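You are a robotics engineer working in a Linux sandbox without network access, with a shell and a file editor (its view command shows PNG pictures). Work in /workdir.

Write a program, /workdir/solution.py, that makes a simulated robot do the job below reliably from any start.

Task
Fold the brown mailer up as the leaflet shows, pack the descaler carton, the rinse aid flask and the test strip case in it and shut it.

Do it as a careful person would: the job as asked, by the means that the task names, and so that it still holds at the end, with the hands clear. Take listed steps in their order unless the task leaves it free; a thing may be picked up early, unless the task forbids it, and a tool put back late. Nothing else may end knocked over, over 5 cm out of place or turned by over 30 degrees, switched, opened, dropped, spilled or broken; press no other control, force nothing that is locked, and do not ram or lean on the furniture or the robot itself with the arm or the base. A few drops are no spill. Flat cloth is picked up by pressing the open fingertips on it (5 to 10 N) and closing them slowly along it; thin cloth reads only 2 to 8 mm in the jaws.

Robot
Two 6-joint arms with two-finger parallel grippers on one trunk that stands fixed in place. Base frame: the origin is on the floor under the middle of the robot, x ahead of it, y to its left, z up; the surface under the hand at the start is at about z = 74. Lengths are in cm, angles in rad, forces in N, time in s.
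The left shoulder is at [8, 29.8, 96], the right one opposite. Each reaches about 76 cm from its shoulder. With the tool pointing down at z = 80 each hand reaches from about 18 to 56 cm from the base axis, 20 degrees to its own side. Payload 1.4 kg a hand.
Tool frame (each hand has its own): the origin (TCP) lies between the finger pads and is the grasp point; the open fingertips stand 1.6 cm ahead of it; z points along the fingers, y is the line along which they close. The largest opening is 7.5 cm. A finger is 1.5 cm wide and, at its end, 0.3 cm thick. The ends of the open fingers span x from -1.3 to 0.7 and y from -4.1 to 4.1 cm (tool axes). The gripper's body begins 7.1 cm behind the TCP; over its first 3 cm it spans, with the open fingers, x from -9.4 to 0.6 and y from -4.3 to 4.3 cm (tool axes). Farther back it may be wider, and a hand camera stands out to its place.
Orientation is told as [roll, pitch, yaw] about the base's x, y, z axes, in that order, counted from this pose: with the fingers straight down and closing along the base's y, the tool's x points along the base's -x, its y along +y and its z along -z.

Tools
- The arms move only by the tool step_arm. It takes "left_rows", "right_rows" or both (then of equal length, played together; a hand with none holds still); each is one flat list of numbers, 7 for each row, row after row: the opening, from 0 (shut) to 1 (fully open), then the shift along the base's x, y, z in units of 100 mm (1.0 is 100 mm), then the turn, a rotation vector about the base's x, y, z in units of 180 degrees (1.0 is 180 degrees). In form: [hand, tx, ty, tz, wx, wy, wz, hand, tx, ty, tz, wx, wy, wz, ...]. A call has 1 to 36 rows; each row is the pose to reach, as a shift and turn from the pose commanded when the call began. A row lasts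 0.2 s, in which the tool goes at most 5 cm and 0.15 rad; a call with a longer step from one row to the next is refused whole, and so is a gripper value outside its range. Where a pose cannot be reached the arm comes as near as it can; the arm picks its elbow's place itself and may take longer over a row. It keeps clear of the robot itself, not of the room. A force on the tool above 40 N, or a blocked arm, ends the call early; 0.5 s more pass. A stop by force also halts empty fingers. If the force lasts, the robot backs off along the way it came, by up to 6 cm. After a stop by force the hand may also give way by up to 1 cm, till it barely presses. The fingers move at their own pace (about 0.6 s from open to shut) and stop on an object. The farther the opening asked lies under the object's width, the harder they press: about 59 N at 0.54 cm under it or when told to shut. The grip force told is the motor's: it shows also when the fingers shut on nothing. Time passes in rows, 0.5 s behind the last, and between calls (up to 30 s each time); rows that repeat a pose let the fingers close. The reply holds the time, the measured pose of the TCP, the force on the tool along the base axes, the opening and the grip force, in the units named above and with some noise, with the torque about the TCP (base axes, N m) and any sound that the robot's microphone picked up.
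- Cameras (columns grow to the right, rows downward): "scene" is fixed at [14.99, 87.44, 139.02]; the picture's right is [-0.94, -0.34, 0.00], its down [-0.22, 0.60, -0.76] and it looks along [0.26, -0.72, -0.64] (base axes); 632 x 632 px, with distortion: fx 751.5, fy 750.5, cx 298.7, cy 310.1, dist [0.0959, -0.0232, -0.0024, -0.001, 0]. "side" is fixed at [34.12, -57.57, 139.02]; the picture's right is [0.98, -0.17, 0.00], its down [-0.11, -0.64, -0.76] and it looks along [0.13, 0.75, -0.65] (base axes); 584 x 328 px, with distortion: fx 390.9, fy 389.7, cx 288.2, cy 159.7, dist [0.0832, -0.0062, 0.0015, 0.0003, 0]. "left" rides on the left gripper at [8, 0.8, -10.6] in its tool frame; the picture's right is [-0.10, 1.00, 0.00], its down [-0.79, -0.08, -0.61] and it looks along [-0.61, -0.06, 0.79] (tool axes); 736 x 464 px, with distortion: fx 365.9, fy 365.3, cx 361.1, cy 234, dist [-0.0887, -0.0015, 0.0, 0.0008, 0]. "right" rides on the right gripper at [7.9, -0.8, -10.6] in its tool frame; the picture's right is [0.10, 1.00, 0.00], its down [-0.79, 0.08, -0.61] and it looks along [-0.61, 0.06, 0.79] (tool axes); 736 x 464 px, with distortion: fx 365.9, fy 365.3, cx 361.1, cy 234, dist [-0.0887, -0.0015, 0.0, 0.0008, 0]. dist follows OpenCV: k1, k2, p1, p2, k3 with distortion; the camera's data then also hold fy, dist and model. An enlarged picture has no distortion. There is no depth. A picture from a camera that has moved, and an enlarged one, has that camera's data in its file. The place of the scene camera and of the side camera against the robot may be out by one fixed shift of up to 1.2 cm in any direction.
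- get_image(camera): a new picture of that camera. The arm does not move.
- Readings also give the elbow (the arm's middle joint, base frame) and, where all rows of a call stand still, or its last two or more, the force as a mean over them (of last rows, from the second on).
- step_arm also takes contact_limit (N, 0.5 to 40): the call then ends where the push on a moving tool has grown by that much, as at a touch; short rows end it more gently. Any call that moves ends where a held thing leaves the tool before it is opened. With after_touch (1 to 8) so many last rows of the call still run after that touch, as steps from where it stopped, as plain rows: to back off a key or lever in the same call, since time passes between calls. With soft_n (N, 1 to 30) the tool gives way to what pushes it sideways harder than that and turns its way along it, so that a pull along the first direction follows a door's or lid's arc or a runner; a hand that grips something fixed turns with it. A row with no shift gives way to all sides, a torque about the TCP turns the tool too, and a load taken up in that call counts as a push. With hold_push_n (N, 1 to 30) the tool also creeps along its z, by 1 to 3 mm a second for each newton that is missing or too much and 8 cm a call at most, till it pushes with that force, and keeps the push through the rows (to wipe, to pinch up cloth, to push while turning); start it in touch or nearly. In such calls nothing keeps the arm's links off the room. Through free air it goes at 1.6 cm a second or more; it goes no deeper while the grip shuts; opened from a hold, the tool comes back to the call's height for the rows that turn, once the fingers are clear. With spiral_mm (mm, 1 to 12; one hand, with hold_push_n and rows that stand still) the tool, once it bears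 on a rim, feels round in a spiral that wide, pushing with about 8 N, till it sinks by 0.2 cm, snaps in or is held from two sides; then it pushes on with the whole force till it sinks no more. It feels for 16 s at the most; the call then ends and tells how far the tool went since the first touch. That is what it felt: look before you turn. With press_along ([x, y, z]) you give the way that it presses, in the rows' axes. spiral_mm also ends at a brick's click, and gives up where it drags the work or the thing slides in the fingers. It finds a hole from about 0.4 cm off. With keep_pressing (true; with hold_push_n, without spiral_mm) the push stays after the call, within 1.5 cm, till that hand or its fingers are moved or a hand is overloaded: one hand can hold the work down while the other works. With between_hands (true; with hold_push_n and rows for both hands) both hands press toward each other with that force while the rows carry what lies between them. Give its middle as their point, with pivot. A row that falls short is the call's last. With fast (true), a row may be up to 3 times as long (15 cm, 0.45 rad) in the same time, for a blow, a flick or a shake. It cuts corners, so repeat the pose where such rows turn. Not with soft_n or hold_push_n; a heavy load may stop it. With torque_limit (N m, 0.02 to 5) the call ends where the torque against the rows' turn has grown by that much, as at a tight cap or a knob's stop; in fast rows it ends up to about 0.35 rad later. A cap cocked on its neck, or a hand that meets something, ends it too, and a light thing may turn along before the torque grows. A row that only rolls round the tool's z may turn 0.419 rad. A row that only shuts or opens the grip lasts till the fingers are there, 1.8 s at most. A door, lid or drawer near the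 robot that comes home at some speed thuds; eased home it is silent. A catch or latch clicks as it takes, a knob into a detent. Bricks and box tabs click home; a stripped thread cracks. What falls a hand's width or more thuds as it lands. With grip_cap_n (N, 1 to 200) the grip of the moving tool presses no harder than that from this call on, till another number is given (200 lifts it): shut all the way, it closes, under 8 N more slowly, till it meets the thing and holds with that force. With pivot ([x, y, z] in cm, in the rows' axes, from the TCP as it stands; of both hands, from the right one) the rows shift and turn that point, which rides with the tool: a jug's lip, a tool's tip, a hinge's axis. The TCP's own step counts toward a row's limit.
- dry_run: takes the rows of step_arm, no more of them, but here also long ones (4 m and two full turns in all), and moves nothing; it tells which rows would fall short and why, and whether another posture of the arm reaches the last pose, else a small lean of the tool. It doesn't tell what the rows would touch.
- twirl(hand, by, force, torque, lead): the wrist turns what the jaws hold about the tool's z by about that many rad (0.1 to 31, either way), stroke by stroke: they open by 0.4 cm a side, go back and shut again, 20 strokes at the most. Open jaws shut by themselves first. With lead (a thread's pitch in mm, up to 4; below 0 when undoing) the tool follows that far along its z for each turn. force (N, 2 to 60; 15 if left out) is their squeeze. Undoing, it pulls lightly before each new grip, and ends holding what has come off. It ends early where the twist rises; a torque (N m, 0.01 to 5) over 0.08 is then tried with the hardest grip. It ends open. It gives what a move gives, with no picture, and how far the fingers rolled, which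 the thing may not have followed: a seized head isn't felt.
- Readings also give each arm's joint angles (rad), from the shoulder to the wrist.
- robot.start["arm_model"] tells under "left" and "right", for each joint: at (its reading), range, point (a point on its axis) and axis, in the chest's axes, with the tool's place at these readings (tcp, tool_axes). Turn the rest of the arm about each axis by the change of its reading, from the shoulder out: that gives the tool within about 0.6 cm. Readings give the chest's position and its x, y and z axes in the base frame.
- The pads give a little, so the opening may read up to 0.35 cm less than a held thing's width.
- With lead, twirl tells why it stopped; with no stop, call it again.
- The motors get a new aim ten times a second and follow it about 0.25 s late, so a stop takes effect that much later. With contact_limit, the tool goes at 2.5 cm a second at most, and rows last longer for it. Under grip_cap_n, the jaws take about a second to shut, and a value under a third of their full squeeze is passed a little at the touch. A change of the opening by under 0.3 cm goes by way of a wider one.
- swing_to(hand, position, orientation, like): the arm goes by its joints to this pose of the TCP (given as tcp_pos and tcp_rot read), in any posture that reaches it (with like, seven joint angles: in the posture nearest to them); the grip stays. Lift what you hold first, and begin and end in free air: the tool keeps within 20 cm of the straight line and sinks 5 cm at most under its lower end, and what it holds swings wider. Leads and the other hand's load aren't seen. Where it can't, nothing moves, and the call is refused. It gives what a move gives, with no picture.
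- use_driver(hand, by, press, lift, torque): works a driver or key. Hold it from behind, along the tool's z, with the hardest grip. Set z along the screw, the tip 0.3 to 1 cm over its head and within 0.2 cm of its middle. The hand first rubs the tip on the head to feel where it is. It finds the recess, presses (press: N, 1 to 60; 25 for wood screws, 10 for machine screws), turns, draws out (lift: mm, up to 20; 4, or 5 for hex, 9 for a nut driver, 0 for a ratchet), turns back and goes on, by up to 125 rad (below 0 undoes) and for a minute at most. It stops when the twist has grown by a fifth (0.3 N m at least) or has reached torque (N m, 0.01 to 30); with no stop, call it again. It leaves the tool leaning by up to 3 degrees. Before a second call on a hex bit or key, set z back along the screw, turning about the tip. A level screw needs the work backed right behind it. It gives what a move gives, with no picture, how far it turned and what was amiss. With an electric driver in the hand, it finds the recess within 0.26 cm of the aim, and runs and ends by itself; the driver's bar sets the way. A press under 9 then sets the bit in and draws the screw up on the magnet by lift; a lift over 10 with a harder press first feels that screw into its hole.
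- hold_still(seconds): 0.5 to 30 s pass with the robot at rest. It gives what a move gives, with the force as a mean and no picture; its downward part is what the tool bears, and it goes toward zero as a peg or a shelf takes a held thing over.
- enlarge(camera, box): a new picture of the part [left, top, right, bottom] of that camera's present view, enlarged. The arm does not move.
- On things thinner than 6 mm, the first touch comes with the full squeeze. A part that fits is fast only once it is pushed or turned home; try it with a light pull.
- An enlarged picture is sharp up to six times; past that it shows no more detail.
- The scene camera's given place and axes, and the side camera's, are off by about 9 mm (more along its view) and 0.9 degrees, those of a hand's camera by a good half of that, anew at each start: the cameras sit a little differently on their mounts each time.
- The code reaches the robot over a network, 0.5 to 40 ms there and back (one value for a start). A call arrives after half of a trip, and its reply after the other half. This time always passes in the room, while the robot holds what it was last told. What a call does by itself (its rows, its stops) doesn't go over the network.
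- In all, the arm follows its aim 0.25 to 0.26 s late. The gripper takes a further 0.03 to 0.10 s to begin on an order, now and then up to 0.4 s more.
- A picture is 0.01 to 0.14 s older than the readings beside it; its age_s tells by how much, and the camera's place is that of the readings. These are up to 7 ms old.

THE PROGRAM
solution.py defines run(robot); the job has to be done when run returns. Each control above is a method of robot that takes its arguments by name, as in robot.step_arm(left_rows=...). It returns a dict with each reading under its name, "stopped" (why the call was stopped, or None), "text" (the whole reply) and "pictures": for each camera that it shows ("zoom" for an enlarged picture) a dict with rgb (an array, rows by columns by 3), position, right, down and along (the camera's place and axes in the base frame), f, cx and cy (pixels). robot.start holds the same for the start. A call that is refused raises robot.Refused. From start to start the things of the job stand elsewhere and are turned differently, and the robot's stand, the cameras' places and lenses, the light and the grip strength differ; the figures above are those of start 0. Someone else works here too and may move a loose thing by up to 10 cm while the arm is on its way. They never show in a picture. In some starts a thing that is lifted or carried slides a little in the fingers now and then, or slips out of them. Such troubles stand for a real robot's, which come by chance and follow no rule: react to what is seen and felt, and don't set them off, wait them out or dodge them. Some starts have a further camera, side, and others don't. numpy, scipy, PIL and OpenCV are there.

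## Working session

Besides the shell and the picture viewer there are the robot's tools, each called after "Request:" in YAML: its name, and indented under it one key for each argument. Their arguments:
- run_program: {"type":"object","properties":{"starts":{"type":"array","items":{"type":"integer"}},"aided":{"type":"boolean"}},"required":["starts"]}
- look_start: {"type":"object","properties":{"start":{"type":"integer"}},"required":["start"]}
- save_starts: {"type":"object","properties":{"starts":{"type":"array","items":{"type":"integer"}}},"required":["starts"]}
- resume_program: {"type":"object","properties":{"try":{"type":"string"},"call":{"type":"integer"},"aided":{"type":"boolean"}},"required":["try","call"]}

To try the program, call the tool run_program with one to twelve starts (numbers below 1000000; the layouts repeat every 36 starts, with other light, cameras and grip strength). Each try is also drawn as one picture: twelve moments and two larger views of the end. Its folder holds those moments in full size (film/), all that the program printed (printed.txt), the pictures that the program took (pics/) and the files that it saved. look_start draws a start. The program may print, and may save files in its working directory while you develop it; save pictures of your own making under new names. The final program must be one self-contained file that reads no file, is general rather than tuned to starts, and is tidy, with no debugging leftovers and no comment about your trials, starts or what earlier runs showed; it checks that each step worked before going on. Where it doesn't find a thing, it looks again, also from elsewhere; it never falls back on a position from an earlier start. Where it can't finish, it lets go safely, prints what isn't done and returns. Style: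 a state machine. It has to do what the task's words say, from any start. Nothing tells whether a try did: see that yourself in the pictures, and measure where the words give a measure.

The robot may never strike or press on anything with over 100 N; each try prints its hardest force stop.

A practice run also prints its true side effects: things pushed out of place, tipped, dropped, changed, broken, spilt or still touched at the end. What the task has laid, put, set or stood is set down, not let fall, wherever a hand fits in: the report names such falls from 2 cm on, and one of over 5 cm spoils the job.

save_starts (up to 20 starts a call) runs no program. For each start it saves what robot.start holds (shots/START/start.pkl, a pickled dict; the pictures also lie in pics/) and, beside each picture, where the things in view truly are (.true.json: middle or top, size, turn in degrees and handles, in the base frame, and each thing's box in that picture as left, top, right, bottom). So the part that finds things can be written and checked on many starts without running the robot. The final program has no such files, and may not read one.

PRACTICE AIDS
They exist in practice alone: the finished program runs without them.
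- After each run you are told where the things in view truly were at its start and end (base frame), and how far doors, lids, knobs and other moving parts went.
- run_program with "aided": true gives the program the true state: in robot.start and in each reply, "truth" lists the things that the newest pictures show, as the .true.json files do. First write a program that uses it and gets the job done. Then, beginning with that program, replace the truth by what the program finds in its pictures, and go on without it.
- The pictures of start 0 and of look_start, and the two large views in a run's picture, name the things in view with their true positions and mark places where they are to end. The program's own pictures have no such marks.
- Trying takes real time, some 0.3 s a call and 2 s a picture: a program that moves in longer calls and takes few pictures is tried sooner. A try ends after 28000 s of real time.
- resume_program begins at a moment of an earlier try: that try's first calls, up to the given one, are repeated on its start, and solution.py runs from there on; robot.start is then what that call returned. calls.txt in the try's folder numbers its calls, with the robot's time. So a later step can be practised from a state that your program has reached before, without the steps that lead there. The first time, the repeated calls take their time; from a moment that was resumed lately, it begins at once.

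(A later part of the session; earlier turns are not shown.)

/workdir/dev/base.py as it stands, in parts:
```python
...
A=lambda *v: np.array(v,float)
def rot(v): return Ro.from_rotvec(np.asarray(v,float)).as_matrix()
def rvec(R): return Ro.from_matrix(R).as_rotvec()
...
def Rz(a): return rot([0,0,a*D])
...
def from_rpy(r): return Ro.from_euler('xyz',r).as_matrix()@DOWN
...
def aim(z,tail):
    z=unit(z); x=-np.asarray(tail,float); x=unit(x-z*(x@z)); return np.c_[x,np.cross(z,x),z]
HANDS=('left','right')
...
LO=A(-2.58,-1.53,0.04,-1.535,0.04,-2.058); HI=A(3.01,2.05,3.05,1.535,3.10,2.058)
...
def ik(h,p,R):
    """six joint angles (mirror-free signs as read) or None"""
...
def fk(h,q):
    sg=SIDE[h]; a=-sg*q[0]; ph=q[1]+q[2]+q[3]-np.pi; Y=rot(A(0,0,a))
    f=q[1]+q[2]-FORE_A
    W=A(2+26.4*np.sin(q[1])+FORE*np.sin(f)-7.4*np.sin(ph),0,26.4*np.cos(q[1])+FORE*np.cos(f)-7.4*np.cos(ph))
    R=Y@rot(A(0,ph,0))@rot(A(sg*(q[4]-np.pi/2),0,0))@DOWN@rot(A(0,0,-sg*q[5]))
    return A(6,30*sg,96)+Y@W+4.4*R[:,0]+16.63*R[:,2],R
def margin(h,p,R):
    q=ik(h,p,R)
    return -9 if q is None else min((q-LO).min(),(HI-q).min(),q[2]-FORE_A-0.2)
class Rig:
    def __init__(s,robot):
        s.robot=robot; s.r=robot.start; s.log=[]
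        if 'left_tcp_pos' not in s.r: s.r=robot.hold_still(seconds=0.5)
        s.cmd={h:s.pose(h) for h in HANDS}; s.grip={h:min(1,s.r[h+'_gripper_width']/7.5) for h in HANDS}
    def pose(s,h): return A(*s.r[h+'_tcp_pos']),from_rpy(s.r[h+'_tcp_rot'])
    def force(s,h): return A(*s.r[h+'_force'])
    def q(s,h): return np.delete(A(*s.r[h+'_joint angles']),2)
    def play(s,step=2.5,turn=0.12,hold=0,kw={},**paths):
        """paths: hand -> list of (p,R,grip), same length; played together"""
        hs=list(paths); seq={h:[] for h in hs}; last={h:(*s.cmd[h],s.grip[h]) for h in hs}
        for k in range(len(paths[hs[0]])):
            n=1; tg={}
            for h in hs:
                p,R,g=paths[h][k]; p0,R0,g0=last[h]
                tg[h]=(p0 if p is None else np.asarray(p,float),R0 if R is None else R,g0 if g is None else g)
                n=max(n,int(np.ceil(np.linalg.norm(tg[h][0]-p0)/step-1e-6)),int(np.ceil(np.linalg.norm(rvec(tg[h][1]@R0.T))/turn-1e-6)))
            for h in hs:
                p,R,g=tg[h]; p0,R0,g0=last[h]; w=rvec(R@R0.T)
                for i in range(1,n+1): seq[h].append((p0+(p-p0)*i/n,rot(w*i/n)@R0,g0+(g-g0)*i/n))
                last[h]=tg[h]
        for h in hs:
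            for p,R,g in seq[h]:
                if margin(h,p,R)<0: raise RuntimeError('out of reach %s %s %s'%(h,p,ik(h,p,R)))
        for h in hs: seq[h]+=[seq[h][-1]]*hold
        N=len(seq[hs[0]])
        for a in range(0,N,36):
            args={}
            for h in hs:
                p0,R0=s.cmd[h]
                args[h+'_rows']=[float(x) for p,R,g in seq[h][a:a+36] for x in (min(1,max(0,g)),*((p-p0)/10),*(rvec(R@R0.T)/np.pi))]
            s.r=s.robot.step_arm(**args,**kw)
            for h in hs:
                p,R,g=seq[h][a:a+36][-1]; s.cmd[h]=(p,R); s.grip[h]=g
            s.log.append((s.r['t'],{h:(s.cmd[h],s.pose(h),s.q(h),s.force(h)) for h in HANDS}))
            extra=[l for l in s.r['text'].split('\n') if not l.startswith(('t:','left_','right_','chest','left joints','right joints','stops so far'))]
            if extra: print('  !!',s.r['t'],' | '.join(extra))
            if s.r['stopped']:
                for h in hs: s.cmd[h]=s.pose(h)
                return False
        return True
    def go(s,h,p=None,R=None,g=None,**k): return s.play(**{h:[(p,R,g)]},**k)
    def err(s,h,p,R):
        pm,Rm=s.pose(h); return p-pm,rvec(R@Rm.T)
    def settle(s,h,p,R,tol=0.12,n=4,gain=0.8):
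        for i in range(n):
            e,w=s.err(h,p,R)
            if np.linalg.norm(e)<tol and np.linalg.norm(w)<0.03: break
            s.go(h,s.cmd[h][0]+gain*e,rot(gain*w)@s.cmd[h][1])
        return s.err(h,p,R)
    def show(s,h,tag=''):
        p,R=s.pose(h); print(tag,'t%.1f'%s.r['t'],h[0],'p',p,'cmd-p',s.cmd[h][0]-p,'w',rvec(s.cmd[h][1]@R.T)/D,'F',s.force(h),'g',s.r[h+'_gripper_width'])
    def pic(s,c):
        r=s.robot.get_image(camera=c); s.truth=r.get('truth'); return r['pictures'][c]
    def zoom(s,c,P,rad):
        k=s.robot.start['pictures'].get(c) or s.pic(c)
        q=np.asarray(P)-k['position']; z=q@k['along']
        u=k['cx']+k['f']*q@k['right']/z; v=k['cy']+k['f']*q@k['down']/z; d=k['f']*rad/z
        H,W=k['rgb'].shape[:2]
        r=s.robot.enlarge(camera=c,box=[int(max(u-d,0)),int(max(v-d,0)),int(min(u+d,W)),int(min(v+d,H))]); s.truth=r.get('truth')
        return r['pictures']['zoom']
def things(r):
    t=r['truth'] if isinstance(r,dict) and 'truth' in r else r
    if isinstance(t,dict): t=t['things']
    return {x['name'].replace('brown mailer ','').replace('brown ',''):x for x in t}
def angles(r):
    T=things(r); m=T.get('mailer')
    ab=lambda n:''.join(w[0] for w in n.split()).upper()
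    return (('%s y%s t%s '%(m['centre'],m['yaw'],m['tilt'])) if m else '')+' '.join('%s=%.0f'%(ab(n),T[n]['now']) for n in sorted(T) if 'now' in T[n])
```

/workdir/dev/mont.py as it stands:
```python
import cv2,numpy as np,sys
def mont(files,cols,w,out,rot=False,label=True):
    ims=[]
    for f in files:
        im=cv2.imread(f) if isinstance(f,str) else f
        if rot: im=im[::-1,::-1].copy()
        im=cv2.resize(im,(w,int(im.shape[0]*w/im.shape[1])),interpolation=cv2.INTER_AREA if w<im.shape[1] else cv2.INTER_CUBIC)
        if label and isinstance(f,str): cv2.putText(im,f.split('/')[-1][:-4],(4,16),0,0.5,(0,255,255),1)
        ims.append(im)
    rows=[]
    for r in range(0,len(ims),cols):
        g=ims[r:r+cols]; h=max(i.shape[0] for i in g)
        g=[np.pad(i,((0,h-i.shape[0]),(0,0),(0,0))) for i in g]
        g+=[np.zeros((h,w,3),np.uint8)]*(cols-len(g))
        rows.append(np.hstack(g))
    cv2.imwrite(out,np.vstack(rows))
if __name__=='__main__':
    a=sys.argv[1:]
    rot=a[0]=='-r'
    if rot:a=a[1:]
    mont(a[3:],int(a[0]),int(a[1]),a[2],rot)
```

View /workdir/view/a.png

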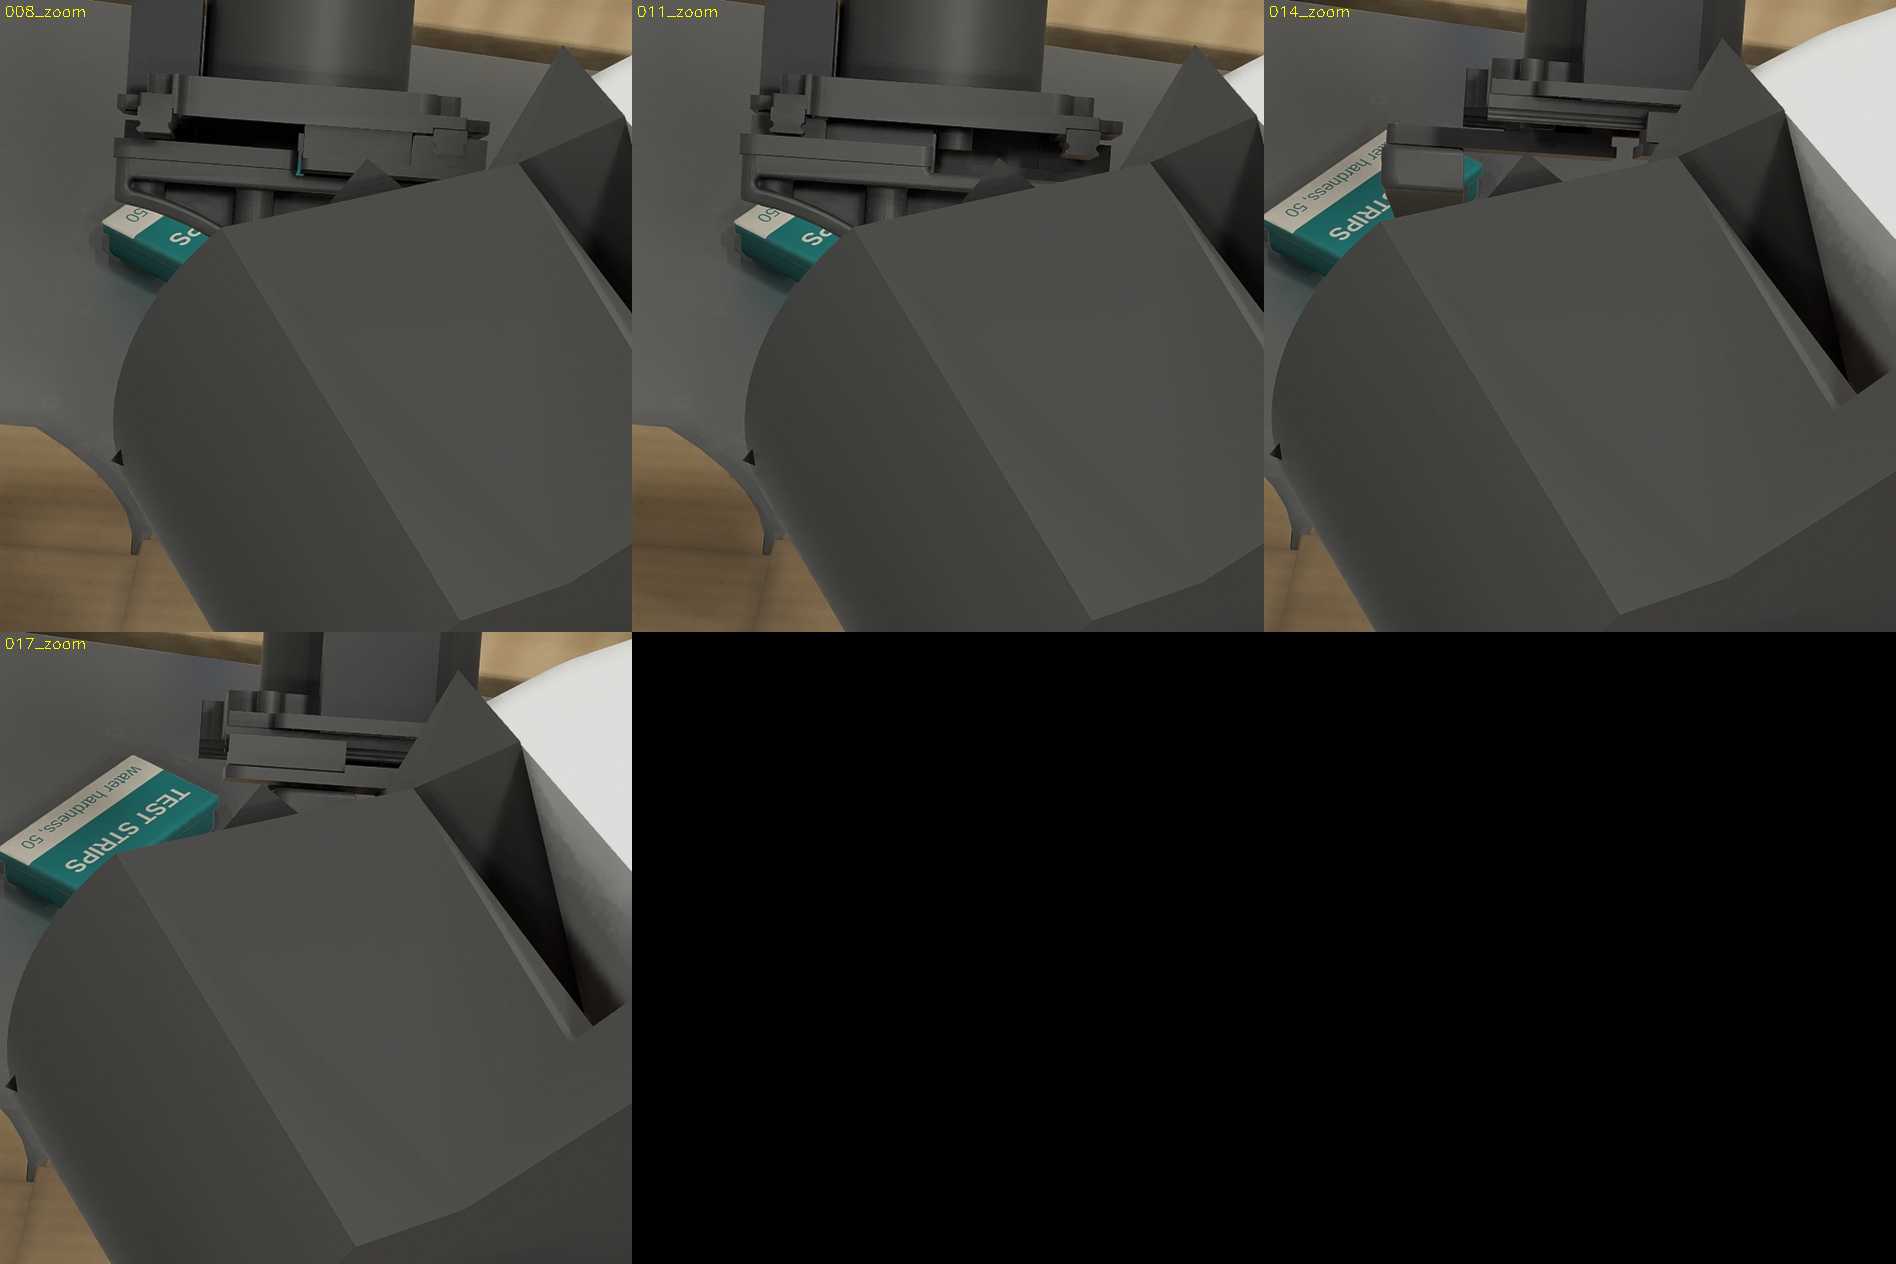

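```bash
cd /workdir/dev; cat > t.py <<'E'
from base import *
L=pickle.load(open('../runs/006_start7/log.pkl','rb'))
prev=None
for t,d in L:
    c,m,q,F=d['right']; qc=ik('right',*c)
    print('%5.1f'%t,'dq',np.round((qc-prev)/D,0) if prev is not None else '','err',np.round((qc-q)/D,1),'F',F)
    prev=qc
E
python3 t.py
```

```text
  3.4 dq  err [ 0.   0.1 -0.1  0.1  0.1  0. ] F [0.7 0.5 0.2]
  5.5 dq [  1.  25. -13. -28. -35.  -5.] err [ 0.4  1.5 -1.8 -1.4 -2.1 -0.6] F [-4.3 -1.6 -1.3]
  6.2 dq [ 0.  1. -2. -1. -2. -0.] err [ 0.3  1.8 -1.7 -0.8 -1.5 -0.7] F [-3.3 -1.7  0.4]
  7.2 dq [ 0.  0. -0.  0.  0. -0.] err [ 0.2  1.4 -1.3 -0.1 -1.  -0.4] F [-4.1 -2.4  0.2]
  7.9 dq [-0. -0.  0.  1.  1.  0.] err [ 0.2  1.3 -0.9  0.4 -0.4 -0.3] F [-0.7  0.2  1.1]
  8.7 dq [-0. -0.  0.  1.  1.  0.] err [ 0.2  1.1 -0.6  1.  -0.  -0.2] F [-2.2 -1.6 -0.6]
 10.6 dq [0. 0. 0. 0. 0. 0.] err [ 0.2  1.1 -0.6  0.9 -0.  -0.1] F [-1.6 -1.7  0.5]
 14.1 dq [  6. -10.   9.  -4.   3. -82.] err [ 0.3 -1.9  0.8 -0.8  0.9 -1.6] F [ 3.4  2.3 -0.2]
 14.9 dq [ 0. -1.  1. -1.  1. -1.] err [ 0.3 -1.6  0.9 -0.9  0.9 -0.7] F [ 3.7  2.  -0.1]
 16.9 dq [0. 0. 0. 0. 0. 0.] err [ 0.3 -1.6  0.9 -0.9  0.7 -0.3] F [ 2.8  2.4 -1.2]
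 21.1 dq [-12.  26. -30.  48.  21.  83.] err [-0.2  1.4 -1.1  1.3  0.5  1.9] F [-5.3 -2.1 -0.4]
 23.1 dq [ 20.   4.  -7. -19.  12. -17.] err [-0.   1.3 -0.8 -1.3  1.3 -1.7] F [-4.2 -3.7 -0.2]
 24.4 dq [ 0.  2.  3. -5.  0.  0.] err [-0.1  1.3  0.4 -0.5  0.6 -0.6] F [0.  0.7 1. ]
 25.5 dq [ 0.  0.  0. -1.  0.  0.] err [-0.1  1.6  0.2 -0.4  0.6 -0.6] F [0.3 0.1 0.7]
 26.7 dq [ 0.  0.  0. -1.  0.  0.] err [-0.1  1.3  0.5 -0.5  0.6 -0.6] F [-0.6 -0.2  0.5]
 27.8 dq [ 0.  0.  0. -1.  0.  0.] err [-0.1  1.6  0.5 -0.5  0.6 -0.6] F [-1.1 -0.6  1.6]
 28.9 dq [ 0.  0.  0. -1.  0.  0.] err [-0.1  1.6  0.3 -0.4  0.6 -0.6] F [0.5 0.7 0.4]
 30.1 dq [ 0.  0.  0. -1.  0.  0.] err [-0.1  1.6  0.4 -0.7  0.6 -0.6] F [1.  1.  2.5]
 31.2 dq [ 0.  1.  0. -1.  0.  0.] err [-0.1  2.1  0.5 -1.3  0.6 -0.6] F [0.9 0.3 4.3]
 32.4 dq [ 0.  0. -3.  3.  0.  0.] err [ 0.1  1.8 -1.4  0.5  0.6 -0.3] F [-3.7 -4.1  1.8]
 33.5 dq [ 0.  1. -3.  1.  0.  0.] err [ 0.3  1.8 -1.3  0.2  0.6  0.1] F [-5.  -5.9  1.8]
 34.6 dq [ 1.  3. -6.  3.  0.  1.] err [ 0.4  1.8 -1.2  0.8  0.4  0.6] F [-4.  -6.   1.6]
 35.8 dq [ 1.  4. -8.  4.  0.  1.] err [ 0.4  2.1 -1.8  1.1  0.2  0.7] F [-3.4 -6.3  1.3]
 36.9 dq [-1. -7. -2.  9.  0. -1.] err [ 0.  -1.6 -0.8  1.6  0.2  0. ] F [-0.8 -0.5 -1.3]
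 38.4 dq [  0. -34.  71. -66.   5.  -1.] err [ 0.3 -1.9  1.2 -4.7  1.  -0.6] F [ 2.4  2.3 -0.6]
 39.8 dq [ 0.  4.  1. -5.  0.  0.] err [ 0.3  1.1  0.6 -0.9  0.7 -0.4] F [-0.5 -0.2  1.8]
 40.9 dq [ 0.  1.  0. -1.  0.  0.] err [ 0.3  1.2  0.5 -0.7  0.7 -0.4] F [-0.2  0.2  2.1]
 42.0 dq [ 0.  1.  0. -1.  0.  0.] err [ 0.2  1.1  0.7 -0.8  0.7 -0.4] F [ 0.6 -0.3  1.8]
 43.2 dq [ 0.  1.  0. -1.  0.  0.] err [ 0.2  1.1  0.8 -0.9  0.7 -0.4] F [-0.8 -0.6  1.8]
 44.3 dq [ 0.  1.  0. -1.  0.  0.] err [ 0.2  1.1  0.9 -0.9  0.7 -0.4] F [1.2 0.6 0.1]
 45.5 dq [ 0.  1.  0. -1.  0.  0.] err [ 0.2  1.2  0.7 -0.9  0.7 -0.4] F [-0.3  0.8  2.1]
 46.6 dq [ 0.  1.  0. -1.  0.  0.] err [ 0.2  1.6  0.7 -1.2  0.6 -0.4] F [ 0.2 -1.6  3.4]
 47.7 dq [ 0. -1. -1.  2.  0.  0.] err [ 0.4  0.8 -0.6  1.   0.2  0. ] F [-0.7 -2.   1.1]
 48.9 dq [ 0.  1. -1.  1.  0.  0.] err [ 0.2  1.1 -0.9  1.   0.3  0.3] F [-2.2 -3.   1.2]
 50.0 dq [ 1.  1. -3.  1.  0.  1.] err [ 0.1  1.2 -1.   0.9  0.6  0.6] F [-1.6 -3.2  1. ]
 51.1 dq [ 1.  1. -3.  1.  0.  1.] err [ 0.2  1.4 -1.2  1.   0.6  0.6] F [-1.6 -2.4  0.9]
 52.3 dq [ -1. -10.  -1.  11.  -0.  -1.] err [-0.3 -1.4 -0.7  2.3  0.2 -0.1] F [-0.1 -0.9 -0.1]
```

```bash
cd /workdir; python3 - <<'E'
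s=open('dev/base.py').read()
i=s.index('class Rig:'); j=s.index('    def pic(s,c):')
s=s[:i]+'''class Rig:
    def __init__(s,robot):
        s.robot=robot; s.r=robot.start; s.log=[]; s.quiet=False
        if 'left_tcp_pos' not in s.r: s.r=robot.hold_still(seconds=0.5)
        s.cmd={h:s.pose(h) for h in HANDS}; s.des=dict(s.cmd); s.grip={h:min(1,s.r[h+'_gripper_width']/7.5) for h in HANDS}
        s.band={h:np.array([[-.25,-1.3,-1.0,-.9,-.6,-.6],[.25,1.3,.8,.9,.6,.6]])*D for h in HANDS}
        s.dirn={h:np.zeros(6) for h in HANDS}
    def pose(s,h): return A(*s.r[h+'_tcp_pos']),from_rpy(s.r[h+'_tcp_rot'])
    def force(s,h): return A(*s.r[h+'_force'])
    def q(s,h): return np.delete(A(*s.r[h+'_joint angles']),2)
    def comp(s,h,q):
        lo,hi=s.band[h]; return fk(h,np.clip(q+(lo+hi)/2+(hi-lo)/2*s.dirn[h],LO,HI))
    def send(s,seq,kw={}):
        hs=list(seq); N=len(seq[hs[0]])
        for a in range(0,N,36):
            args={}
            for h in hs:
                p0,R0=s.cmd[h]
                args[h+'_rows']=[float(x) for p,R,g in seq[h][a:a+36] for x in (min(1,max(0,g)),*((p-p0)/10),*(rvec(R@R0.T)/np.pi))]
            s.r=s.robot.step_arm(**args,**kw)
            for h in hs:
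                p,R,g=seq[h][a:a+36][-1]; s.cmd[h]=(p,R); s.grip[h]=g
            s.log.append((s.r['t'],{h:(s.cmd[h],s.des[h],s.q(h),s.force(h)) for h in HANDS}))
            extra=[l for l in s.r['text'].split('\\n') if not l.startswith(('t:','left_','right_','chest','left joints','right joints','stops so far'))]
            if extra: print('  !!',s.r['t'],' | '.join(extra))
            if s.r['stopped']:
                for h in hs: s.cmd[h]=s.des[h]=s.pose(h); s.dirn[h][:]=0
                return False
        return True
    def play(s,step=2.5,turn=0.1,hold=0,kw={},free=False,**paths):
        """paths: hand -> list of (p,R,grip), same length; played together"""
        hs=list(paths); seq={h:[] for h in hs}; last={h:(*s.des[h],s.grip[h]) for h in hs}
        for k in range(len(paths[hs[0]])):
            n=1; tg={}
            for h in hs:
                p,R,g=paths[h][k]; p0,R0,g0=last[h]
                tg[h]=(p0 if p is None else np.asarray(p,float),R0 if R is None else R,g0 if g is None else g)
                n=max(n,int(np.ceil(np.linalg.norm(tg[h][0]-p0)/step-1e-6)),int(np.ceil(np.linalg.norm(rvec(tg[h][1]@R0.T))/turn-1e-6)))
            for h in hs:
                p,R,g=tg[h]; p0,R0,g0=last[h]; w=rvec(R@R0.T)
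                for i in range(1,n+1): seq[h].append((p0+(p-p0)*i/n,rot(w*i/n)@R0,g0+(g-g0)*i/n))
                last[h]=tg[h]
        for h in hs:
            for p,R,g in seq[h]:
                if margin(h,p,R)<0: raise RuntimeError('out of reach %s %s %s'%(h,p,ik(h,p,R)))
        out={}; q_before={h:s.q(h) for h in hs}
        for h in hs:
            q0=ik(h,*s.des[h]); out[h]=[]
            for p,R,g in seq[h]:
                q=ik(h,p,R); s.dirn[h]=np.clip(s.dirn[h]+np.clip((q-q0)/(0.15*D),-1,1),-1,1); q0=q
                out[h].append((*s.comp(h,q),g))
            out[h]+=[out[h][-1]]*hold
            s.des[h]=seq[h][-1][:2]
        ok=s.send(out,kw)
        if ok and free:
            for h in hs: s.learn(h,q_before[h])
        return ok
    def learn(s,h,q0):
        q=s.q(h); e=ik(h,*s.cmd[h])-q
        for j in range(6):
            d=s.dirn[h][j]
            if abs(d)>0.99 and ((q[j]-q0[j])*d>0.1*D or (e[j]-s.band[h][int(d>0),j])*d>0) and abs(e[j])<2.5*D:
                s.band[h][int(d>0),j]+=0.6*(e[j]-s.band[h][int(d>0),j])
    def go(s,h,p=None,R=None,g=None,**k): return s.play(**{h:[(p,R,g)]},**k)
    def err(s,h):
        pm,Rm=s.pose(h); p,R=s.des[h]; return p-pm,rvec(R@Rm.T)
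    def settle(s,*hs,tol=0.15,n=4):
        for i in range(n):
            todo=[h for h in hs if np.linalg.norm(s.err(h)[0])>tol]
            if not todo: break
            q0={h:s.q(h) for h in todo}; seq={}
            for h in todo:
                q=ik(h,*s.des[h]); e=q-q0[h]
                s.dirn[h]=np.where(abs(e)>A(.06,.08,.08,.15,.15,.4)*D,np.sign(e),s.dirn[h]*0.5)
                seq[h]=[(*s.comp(h,q),s.grip[h])]*2
            s.send(seq)
            for h in todo: s.learn(h,q0[h])
    def show(s,h,tag=''):
        p,R=s.pose(h); e,w=s.err(h); print(tag,'t%.1f'%s.r['t'],h[0],'p',p,'err',e,'w',np.round(w/D,1),'F',s.force(h),'g',s.r[h+'_gripper_width'])
'''+s[j:]
s+='''
class Frame:
    def __init__(s,c,yaw): s.c=A(c[0],c[1],74.0); s.R=Rz(yaw); s.yaw=yaw
    def P(s,*v): return s.c+s.R@A(*v)
    def V(s,*v): return s.R@A(*v)
    def tool(s,tip,z,tail,g=0,off=(0,0,1.6)):
        R=aim(s.V(*z),s.V(*tail)); return s.P(*tip)-R@A(*off),R,g
def truth_frame(r):
    m=things(r)['mailer']; return Frame(m['centre'],m['yaw'])
sn=lambda a:np.sin(a*D); cs=lambda a:np.cos(a*D)
'''
open('dev/base.py','w').write(s)
E
cat > dev/e2.py <<'E'
def run(robot):
    G=Rig(robot); F=truth_frame(robot.start)
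    L=lambda x,z,t=25,y=-8.3: F.tool((x,y,z),(sn(t),0,-cs(t)),(0,1,0))
    H=lambda z: F.tool((3.5,-8.5,z),(-sn(30),0,-cs(30)),(0,1,0))
    G.play(left=[L(-16,8)],right=[H(6)]); G.pic('left')
    G.play(left=[L(-16,2)],right=[H(2)],step=1,free=True,hold=1); G.show('left'); G.show('right'); G.settle('left','right'); G.show('left'); G.show('right')
    G.play(left=[L(-16,-0.4)],right=[H(-1.5)],step=0.6,hold=1); G.show('left'); G.show('right'); G.pic('left')
    for x in (-15,-14.4,-13.8,-13.2):
        G.play(left=[L(x,-0.2)],step=0.4); G.show('left','x%.1f'%x); print(angles(G.r))
    G.pic('left')
    r=3.7
    for a in (10,20,35,50):
        G.play(left=[L(-9.5-r*cs(a),r*sn(a))],step=0.4); G.show('left','a%d'%a); print(angles(G.r))
    G.pic('left'); G.zoom('scene',F.P(-10,-8,2),10)
    for x,z in ((-11,3),(-9.8,3),(-8.5,3),(-7.3,2.5),(-6.5,1.7),(-6,0.8)):
        G.play(left=[L(x,z)],step=0.5); G.show('left','in'); print(angles(G.r))
        G.play(left=[L(-9.5+(x+9.5)*0.5-1.5,3.3),L(-14.2,2.5),L(-16,1.5)] if x<-8 else [L(-9.5+(x+9.5)*0.5,3.3),L(-12.5,3.0),L(-14,2)],step=1.2); print('  released',angles(G.r))
    G.r=robot.hold_still(seconds=8); print('later',angles(G.r))
    G.pic('left'); G.zoom('scene',F.P(-10,-8,2),10)
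    pickle.dump(G.log,open('log.pkl','wb'))
E
cat dev/base.py dev/e2.py > solution.py
```

```text
(no output)
```

Request:
run_program:
  starts: [25]
  aided: true

```text
start 25: the program ran to its end; ended at 57 s after 35 calls; force stops 0; side effects: none; picture: runs/007_start25/film.png
truly, at the start (base frame, cm): brown mailer middle [33.2, 2.2, 74.1], turned -92.0 degrees; descaler carton middle [34.1, -31.0, 74.9], turned -30.0 degrees; brown mailer inside top [33.6, 2.2, 74.3], turned -92.0 degrees; rinse aid flask middle [38.7, 37.6, 75.0], turned 126.0 degrees; test strip case middle [50.6, -22.2, 74.8], turned -117.0 degrees; brown mailer left outer wall middle [33.5, 15.5, 74.1], turned to -0.0 degrees (shut 90.0, open 0.0); brown mailer left wall top middle [33.6, 19.3, 74.1], turned to 0.0 degrees (shut 90.0, open 0.0); brown mailer right inner wall middle [32.6, -18.6, 74.1], turned to 0.0 degrees (shut 90.0, open 0.0); brown mailer right wall top middle [32.7, -14.9, 74.1], turned to 0.0 degrees (shut 90.0, open 0.0); brown mailer left back ear middle [42.2, 13.9, 74.1], turned to 0.0 degrees (shut 90.0, open 0.0); brown mailer left inner wall middle [33.7, 23.0, 74.1], turned to 0.0 degrees (shut 90.0, open 0.0); brown mailer right outer wall middle [32.8, -11.1, 74.1], turned to -0.0 degrees (shut 90.0, open 0.0); brown mailer right back ear middle [41.6, -9.9, 74.1], turned to 0.0 degrees (shut 90.0, open 0.0); brown mailer left front ear middle [24.8, 14.3, 74.1], turned to -0.0 degrees (shut 90.0, open 0.0); brown mailer left lid wing middle [51.0, 13.0, 74.1], turned to 0.0 degrees (shut 90.0, open 0.0); brown mailer right lid wing middle [50.4, -9.5, 74.1], turned to 0.0 degrees (shut 90.0, open 0.0)
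truly, at the end (base frame, cm): brown mailer middle [33.2, 2.2, 74.1], turned -92.0 degrees; descaler carton middle [34.1, -31.0, 74.9], turned -30.0 degrees; brown mailer inside top [33.6, 2.2, 74.3], turned -92.0 degrees; rinse aid flask middle [38.7, 37.6, 75.0], turned 126.0 degrees; test strip case middle [50.6, -22.2, 74.8], turned -117.0 degrees; brown mailer front wall middle [24.4, 2.4, 74.1], turned to 0.0 degrees (shut 90.0, open 0.0); brown mailer left front ear middle [24.8, 14.3, 74.1], turned to -0.0 degrees (shut 90.0, open 0.0); brown mailer right front ear middle [24.2, -9.4, 74.1], turned to -0.0 degrees (shut 90.0, open 0.0); brown mailer left outer wall middle [33.5, 15.5, 74.1], turned to -0.0 degrees (shut 90.0, open 0.0); brown mailer left wall top middle [33.6, 19.3, 74.1], turned to 0.0 degrees (shut 90.0, open 0.0); brown mailer left inner wall middle [33.7, 23.0, 74.1], turned to 0.0 degrees (shut 90.0, open 0.0); brown mailer right outer wall middle [32.8, -11.1, 74.1], turned to -0.0 degrees (shut 90.0, open 0.0); brown mailer right wall top middle [32.7, -14.9, 74.1], turned to 0.0 degrees (shut 90.0, open 0.0); brown mailer left back ear middle [42.2, 13.9, 74.1], turned to 0.0 degrees (shut 90.0, open 0.0); brown mailer back wall middle [42.1, 2.0, 74.1], turned to -0.0 degrees (shut 90.0, open 0.0); brown mailer right back ear middle [41.6, -9.9, 74.1], turned to 0.0 degrees (shut 90.0, open 0.0)
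truly, parts that move: brown mailer left outer wall turns from 90 (shut) to 0 (open) degrees: -0 at the start, -0 to -0 on the way, -0 at the end; brown mailer left wall top turns from 90 (shut) to 0 (open) degrees: 0 at the start, 0 to 0 on the way, 0 at the end; brown mailer right inner wall turns from 90 (shut) to 0 (open) degrees: 0 at the start, 0 to 0 on the way, 0 at the end; brown mailer right wall top turns from 90 (shut) to 0 (open) degrees: 0 at the start, 0 to 0 on the way, 0 at the end; brown mailer left back ear turns from 90 (shut) to 0 (open) degrees: 0 at the start, 0 to 0 on the way, 0 at the end; brown mailer left inner wall turns from 90 (shut) to 0 (open) degrees: 0 at the start, 0 to 0 on the way, 0 at the end; brown mailer right outer wall turns from 90 (shut) to 0 (open) degrees: -0 at the start, -0 to -0 on the way, -0 at the end; brown mailer right back ear turns from 90 (shut) to 0 (open) degrees: 0 at the start, 0 to 0 on the way, 0 at the end
98 16.14 79.06] err [-0.6  -0.01 -2.34] w [0.2 1.5 0.2] F [-0.7  0.3 -1.3] g 0.0
[33.2, 2.2, 74.1] y-92.0 t0 BW=-0 FW=0 LBE=0 LFE=-0 LIW=0 LOW=-0 LWT=0 RBE=0 RFE=-0 ROW=-0 RWT=0
a35 t15.7 l p [26.09 15.73 79.91] err [-0.72 -0.04 -2.34] w [0.3 1.4 0.2] F [ 0.1  1.4 -3.5] g 0.0
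[33.2, 2.2, 74.1] y-92.0 t0 BW=-0 FW=0 LBE=0 LFE=-0 LIW=0 LOW=-0 LWT=0 RBE=0 RFE=-0 ROW=-0 RWT=0
a50 t16.8 l p [25.94 15.   80.66] err [-0.6   0.04 -2.38] w [0.3 1.3 0.2] F [-0.3  1.9 -1.7] g 0.0
[33.2, 2.2, 74.1] y-92.0 t0 BW=-0 FW=0 LBE=0 LFE=-0 LIW=0 LOW=-0 LWT=0 RBE=0 RFE=-0 ROW=-0 RWT=0
in t17.8 l p [25.79 14.12 80.81] err [-0.48  0.04 -2.36] w [0.2 1.  0.1] F [-0.4  1.5 -2.1] g 0.0
[33.2, 2.2, 74.1] y-92.0 t0 BW=-0 FW=0 LBE=0 LFE=-0 LIW=0 LOW=-0 LWT=0 RBE=0 RFE=-0 ROW=-0 RWT=0
  released [33.2, 2.2, 74.1] y-92.0 t0 BW=-0 FW=0 LBE=0 LFE=-0 LIW=0 LOW=-0 LWT=0 RBE=0 RFE=-0 ROW=-0 RWT=0
in t22.6 l p [25.77 12.92 80.75] err [-0.5   0.04 -2.3 ] w [0.3 1.5 0.4] F [ 0.3  0.9 -1. ] g 0.0
[33.2, 2.2, 74.1] y-92.0 t0 BW=-0 FW=0 LBE=0 LFE=-0 LIW=0 LOW=-0 LWT=0 RBE=0 RFE=-0 ROW=-0 RWT=0
  released [33.2, 2.2, 74.1] y-92.0 t0 BW=-0 FW=0 LBE=0 LFE=-0 LIW=0 LOW=-0 LWT=0 RBE=0 RFE=-0 ROW=-0 RWT=0
in t28.2 l p [25.57 11.6  80.72] err [-0.34  0.06 -2.27] w [-0.   1.4  0.2] F [-0.3  0.8 -1.4] g 0.0
[33.2, 2.2, 74.1] y-92.0 t0 BW=-0 FW=0 LBE=0 LFE=-0 LIW=0 LOW=-0 LWT=0 RBE=0 RFE=-0 ROW=-0 RWT=0
  released [33.2, 2.2, 74.1] y-92.0 t0 BW=-0 FW=0 LBE=0 LFE=-0 LIW=0 LOW=-0 LWT=0 RBE=0 RFE=-0 ROW=-0 RWT=0
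in t34.4 l p [25.52 10.47 80.22] err [-0.34 -0.01 -2.27] w [0.1 1.4 0.1] F [-1.4  0.7  0.6] g 0.0
[33.2, 2.2, 74.1] y-92.0 t0 BW=-0 FW=0 LBE=0 LFE=-0 LIW=0 LOW=-0 LWT=0 RBE=0 RFE=-0 ROW=-0 RWT=0
  released [33.2, 2.2, 74.1] y-92.0 t0 BW=-0 FW=0 LBE=0 LFE=-0 LIW=0 LOW=-0 LWT=0 RBE=0 RFE=-0 ROW=-0 RWT=0
in t40.2 l p [25.48  9.71 79.22] err [-0.32 -0.05 -2.07] w [-0.2  1.   0.3] F [-1.6  2.   0.1] g 0.0
[33.2, 2.2, 74.1] y-92.0 t0 BW=-0 FW=0 LBE=0 LFE=-0 LIW=0 LOW=-0 LWT=0 RBE=0 RFE=-0 ROW=-0 RWT=0
  released [33.2, 2.2, 74.1] y-92.0 t0 BW=-0 FW=0 LBE=0 LFE=-0 LIW=0 LOW=-0 LWT=0 RBE=0 RFE=-0 ROW=-0 RWT=0
in t46.2 l p [25.3   9.24 78.47] err [-0.16 -0.08 -2.22] w [-0.   1.   0.2] F [-1.9  1.4  2.4] g 0.0
[33.2, 2.2, 74.1] y-92.0 t0 BW=-0 FW=0 LBE=0 LFE=-0 LIW=0 LOW=-0 LWT=0 RBE=0 RFE=-0 ROW=-0 RWT=0
  released [33.2, 2.2, 74.1] y-92.0 t0 BW=-0 FW=0 LBE=0 LFE=-0 LIW=0 LOW=-0 LWT=0 RBE=0 RFE=-0 ROW=-0 RWT=0
later [33.2, 2.2, 74.1] y-92.0 t0 BW=-0 FW=0 LBE=0 LFE=-0 LIW=0 LOW=-0 LWT=0 RBE=0 RFE=-0 ROW=-0 RWT=0
```

```bash
cd /workdir; R=$(ls -d runs/* | tail -1); echo $R; head -n 12 $R/printed.txt | cut -c1-250; cd dev; cat > t.py <<'E'
from base import *
L=pickle.load(open('../runs/007_start25/log.pkl','rb'))
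for t,d in L[:8]:
  for h in HANDS:
    c,m,q,F=d[h]; qc=ik(h,*c)
    print('%5.1f'%t,h,'q',np.round(q/D,0),'cmd-q',np.round((qc-q)/D,1),'des-q',np.round((ik(h,*m)-q)/D,1),'F',F)
E
python3 t.py
```

```text
runs/007_start25
  !! 4.5 right hand out of reach, approached as far as the arm can: row 6 (row 6: the arm would meet the robot's body; short by 0.8 cm and 0.0 rad)
 t4.5 l p [24.85 19.25 77.27] err [ 0.64 -0.09  0.18] w [-0.5 -1.1  0. ] F [-0.4 -1.3  1.1] g 0.0
 t4.5 r p [24.35 -2.02 77.9 ] err [ 0.21  0.22 -0.51] w [ 0.5 -0.1  0.3] F [ 0.9 -0.3  1.5] g 0.0
 t8.1 l p [25.51 19.23 77.39] err [-0.02 -0.07  0.06] w [-0.  -0.2  0. ] F [ 1.8 -0.3 -1.3] g 0.0
 t8.1 r p [24.7  -1.74 78.01] err [-0.14 -0.06 -0.62] w [-0.4  0.2  0.3] F [-1.2 -0.9  1.7] g 0.0
  !! 8.8 right hand out of reach, approached as far as the arm can: row 1 (row 1: the arm would meet the robot's body; short by 0.8 cm and 0.017 rad)
 t8.8 l p [25.57 19.12 77.2 ] err [-0.08  0.04 -2.15] w [0.1 0.6 0.1] F [1.2 1.  0.7] g 0.0
 t8.8 r p [24.7  -1.74 78.01] err [-0.14 -0.06 -4.12] w [-0.4  0.2  0.3] F [-1.6 -0.9  1.8] g 0.0
x-15.0 t9.9 l p [25.62 18.14 77.46] err [-0.17  0.02 -2.21] w [0.4 1.  0.2] F [ 0.7  0.3 -2.6] g 0.0
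[33.2, 2.2, 74.1] y-92.0 t0 BW=-0 FW=0 LBE=0 LFE=-0 LIW=0 LOW=-0 LWT=0 RBE=0 RFE=-0 ROW=-0 RWT=0
x-14.4 t10.8 l p [25.78 17.69 77.51] err [-0.35 -0.13 -2.26] w [0.5 1.2 0.3] F [-1.   1.  -0.2] g 0.0
[33.2, 2.2, 74.1] y-92.0 t0 BW=-0 FW=0 LBE=0 LFE=-0 LIW=0 LOW=-0 LWT=0 RBE=0 RFE=-0 ROW=-0 RWT=0
  2.8 left q [ 10.   6. 138.  34.  66.   9.] cmd-q [-1.  -0.5  0.8 -2.  -1.8 -1.5] des-q [-0.7  0.2  0.  -1.1 -1.2 -0.9] F [ 1.  -1.  -0.1]
  2.8 right q [ 41.  19. 133.  10.  69.  46.] cmd-q [ 0.4  0.3  0.6 -3.2 -1.2  1.6] des-q [ 0.1 -1.  -0.2 -2.3 -0.6  1. ] F [ 1.  -0.6  0.9]
  4.5 left q [ 10.  18. 143.  16.  66.   8.] cmd-q [-0.5  1.2  0.3 -1.2 -1.  -0.8] des-q [-0.3 -0.1 -0.5 -0.3 -0.4 -0.2] F [-0.4 -1.3  1.1]
  4.5 right q [ 41.  24. 135.  -0.  69.  47.] cmd-q [ 0.1  2.8  0.5 -2.5 -1.   0.4] des-q [-0.1  1.5 -0.3 -1.6 -0.4 -0.2] F [ 0.9 -0.3  1.5]
  5.4 left q [  9.  18. 142.  15.  65.   8.] cmd-q [-0.1 -0.7 -0.9 -0.7 -0.6 -0.2] des-q [0.4 0.6 0.1 0.4 0.2 0.2] F [ 0.1 -0.9 -1.4]
  5.4 right q [ 41.  25. 134.  -1.  69.  47.] cmd-q [-0.2  2.5 -0.8 -2.3 -1.1 -0.1] des-q [ 0.   1.2  0.2 -1.4 -0.2 -0.3] F [-1.6 -1.3  1.1]
  6.3 left q [  9.  18. 143.  16.  65.   8.] cmd-q [ 0.3  1.6  0.1  0.4  0.8 -0.1] des-q [ 0.1  0.4 -0.4 -0.5  0.2  0.1] F [0.4 0.3 0.6]
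  6.3 right q [ 41.  25. 135.  -1.  69.  47.] cmd-q [-0.2  2.6  0.6 -2.6 -1.2 -0.1] des-q [-0.   1.3 -0.  -0.8 -0.2 -0.2] F [ 0.1 -0.2  1.4]
  7.2 left q [  9.  19. 142.  16.  65.   8.] cmd-q [ 0.4  1.  -0.8 -1.   0.5 -0.1] des-q [ 0.1 -0.5  0.2 -0.1 -0.3  0.1] F [-1.5  0.3  1.1]
  7.2 right q [ 41.  25. 135.  -1.  69.  47.] cmd-q [-0.1  2.5  0.2 -2.6 -1.1 -0.3] des-q [-0.   1.2 -0.  -0.8  0.  -0.3] F [-0.7 -0.2  1.5]
  8.1 left q [  9.  19. 142.  16.  65.   8.] cmd-q [ 0.5 -1.3  0.4 -0.7 -0.7  0.1] des-q [ 0.1 -0.3  0.2 -0.2  0.   0.2] F [ 1.8 -0.3 -1.3]
  8.1 right q [ 41.  25. 135.  -1.  69.  47.] cmd-q [-0.   2.5  0.1 -2.6 -0.6 -0.2] des-q [ 0.   1.2  0.1 -0.8  0.  -0.2] F [-1.2 -0.9  1.7]
  8.8 left q [  9.  19. 143.  14.  65.   8.] cmd-q [ 0.4  6.7  0.7 -6.1 -0.7 -0. ] des-q [-0.   5.5  0.3 -5.2  0.   0.1] F [1.2 1.  0.7]
  8.8 right q [ 41.  25. 135.  -1.  69.  47.] cmd-q [ -0.   10.3   0.8 -10.6  -0.6  -0.2] des-q [ 0.   9.   0.4 -8.9  0.  -0.2] F [-1.6 -0.9  1.8]
  9.9 left q [ 12.  18. 143.  14.  65.  10.] cmd-q [ 0.6  4.5  0.4 -6.   0.2  1. ] des-q [ 0.1  5.7  0.3 -5.1  0.2  0.4] F [ 0.7  0.3 -2.6]
  9.9 right q [ 41.  25. 135.  -1.  69.  47.] cmd-q [ -0.   10.3   0.8 -10.6  -0.6  -0.2] des-q [ 0.   9.   0.4 -8.9  0.  -0.2] F [-0.7 -1.2  0.8]
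```

```bash
cd /workdir/dev; cat >> base.py <<'E'
def project(k,P):
    q=np.asarray(P,float)-k['position']; z=q@k['along']; z=np.where(z>0.5,z,np.nan)
    x=q@k['right']/z; y=q@k['down']/z
    if 'dist' in k:
        k1,k2,p1,p2,k3=k['dist']; r2=x*x+y*y; r2=np.where(r2<2.2,r2,np.nan); s=1+r2*(k1+r2*(k2+r2*k3))
        x,y=x*s+2*p1*x*y+p2*(r2+2*x*x),y*s+p1*(r2+2*y*y)+2*p2*x*y
    return np.stack([k['cx']+k['f']*x,k['cy']+k.get('fy',k['f'])*y],-1)
def rays(k,uv):
    uv=np.asarray(uv,float); x=(uv[...,0]-k['cx'])/k['f']; y=(uv[...,1]-k['cy'])/k.get('fy',k['f'])
    if 'dist' in k:
        k1,k2,p1,p2,k3=k['dist']; a,b=x,y
        for _ in range(8):
            r2=x*x+y*y; s=1+r2*(k1+r2*(k2+r2*k3))
            x,y=(a-2*p1*x*y-p2*(r2+2*x*x))/s,(b-p1*(r2+2*y*y)-2*p2*x*y)/s
    return x[...,None]*k['right']+y[...,None]*k['down']+k['along']
def on_plane(k,uv,z):
    d=rays(k,uv); return k['position']+d*((z-k['position'][2])/d[...,2])[...,None]
def sample(k,P):
    uv=np.nan_to_num(project(k,P),nan=-99).astype(np.float32)
    return cv2.remap(k['rgb'],uv[...,0],uv[...,1],cv2.INTER_LINEAR)
E
cat > t.py <<'E'
from base import *
from mont import mont
ims=[]
X,Y=np.meshgrid(np.arange(95,0,-1/3.),np.arange(60,-60,-1/3.),indexing='ij'); P=np.stack([X,Y,X*0+74.2],-1)
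for i in range(36):
    s=pickle.load(open(f'../shots/{i}/start.pkl','rb'))
    a=sample(s['pictures']['scene'],P); b=sample(s['pictures']['side'],P)
    m=a.sum(-1)==0; a[m]=b[m]
    a=a[...,::-1].copy()
    for x in (20,40,60,80): cv2.line(a,(0,(95-x)*3),(360,(95-x)*3),(0,160,0),1)
    cv2.line(a,(180,0),(180,300),(0,160,0),1)
    cv2.putText(a,str(i),(4,20),0,0.7,(0,255,255),2); ims.append(a)
mont(ims,6,330,'../view/a.png')
E
python3 t.py
```

```text
(no output)
```

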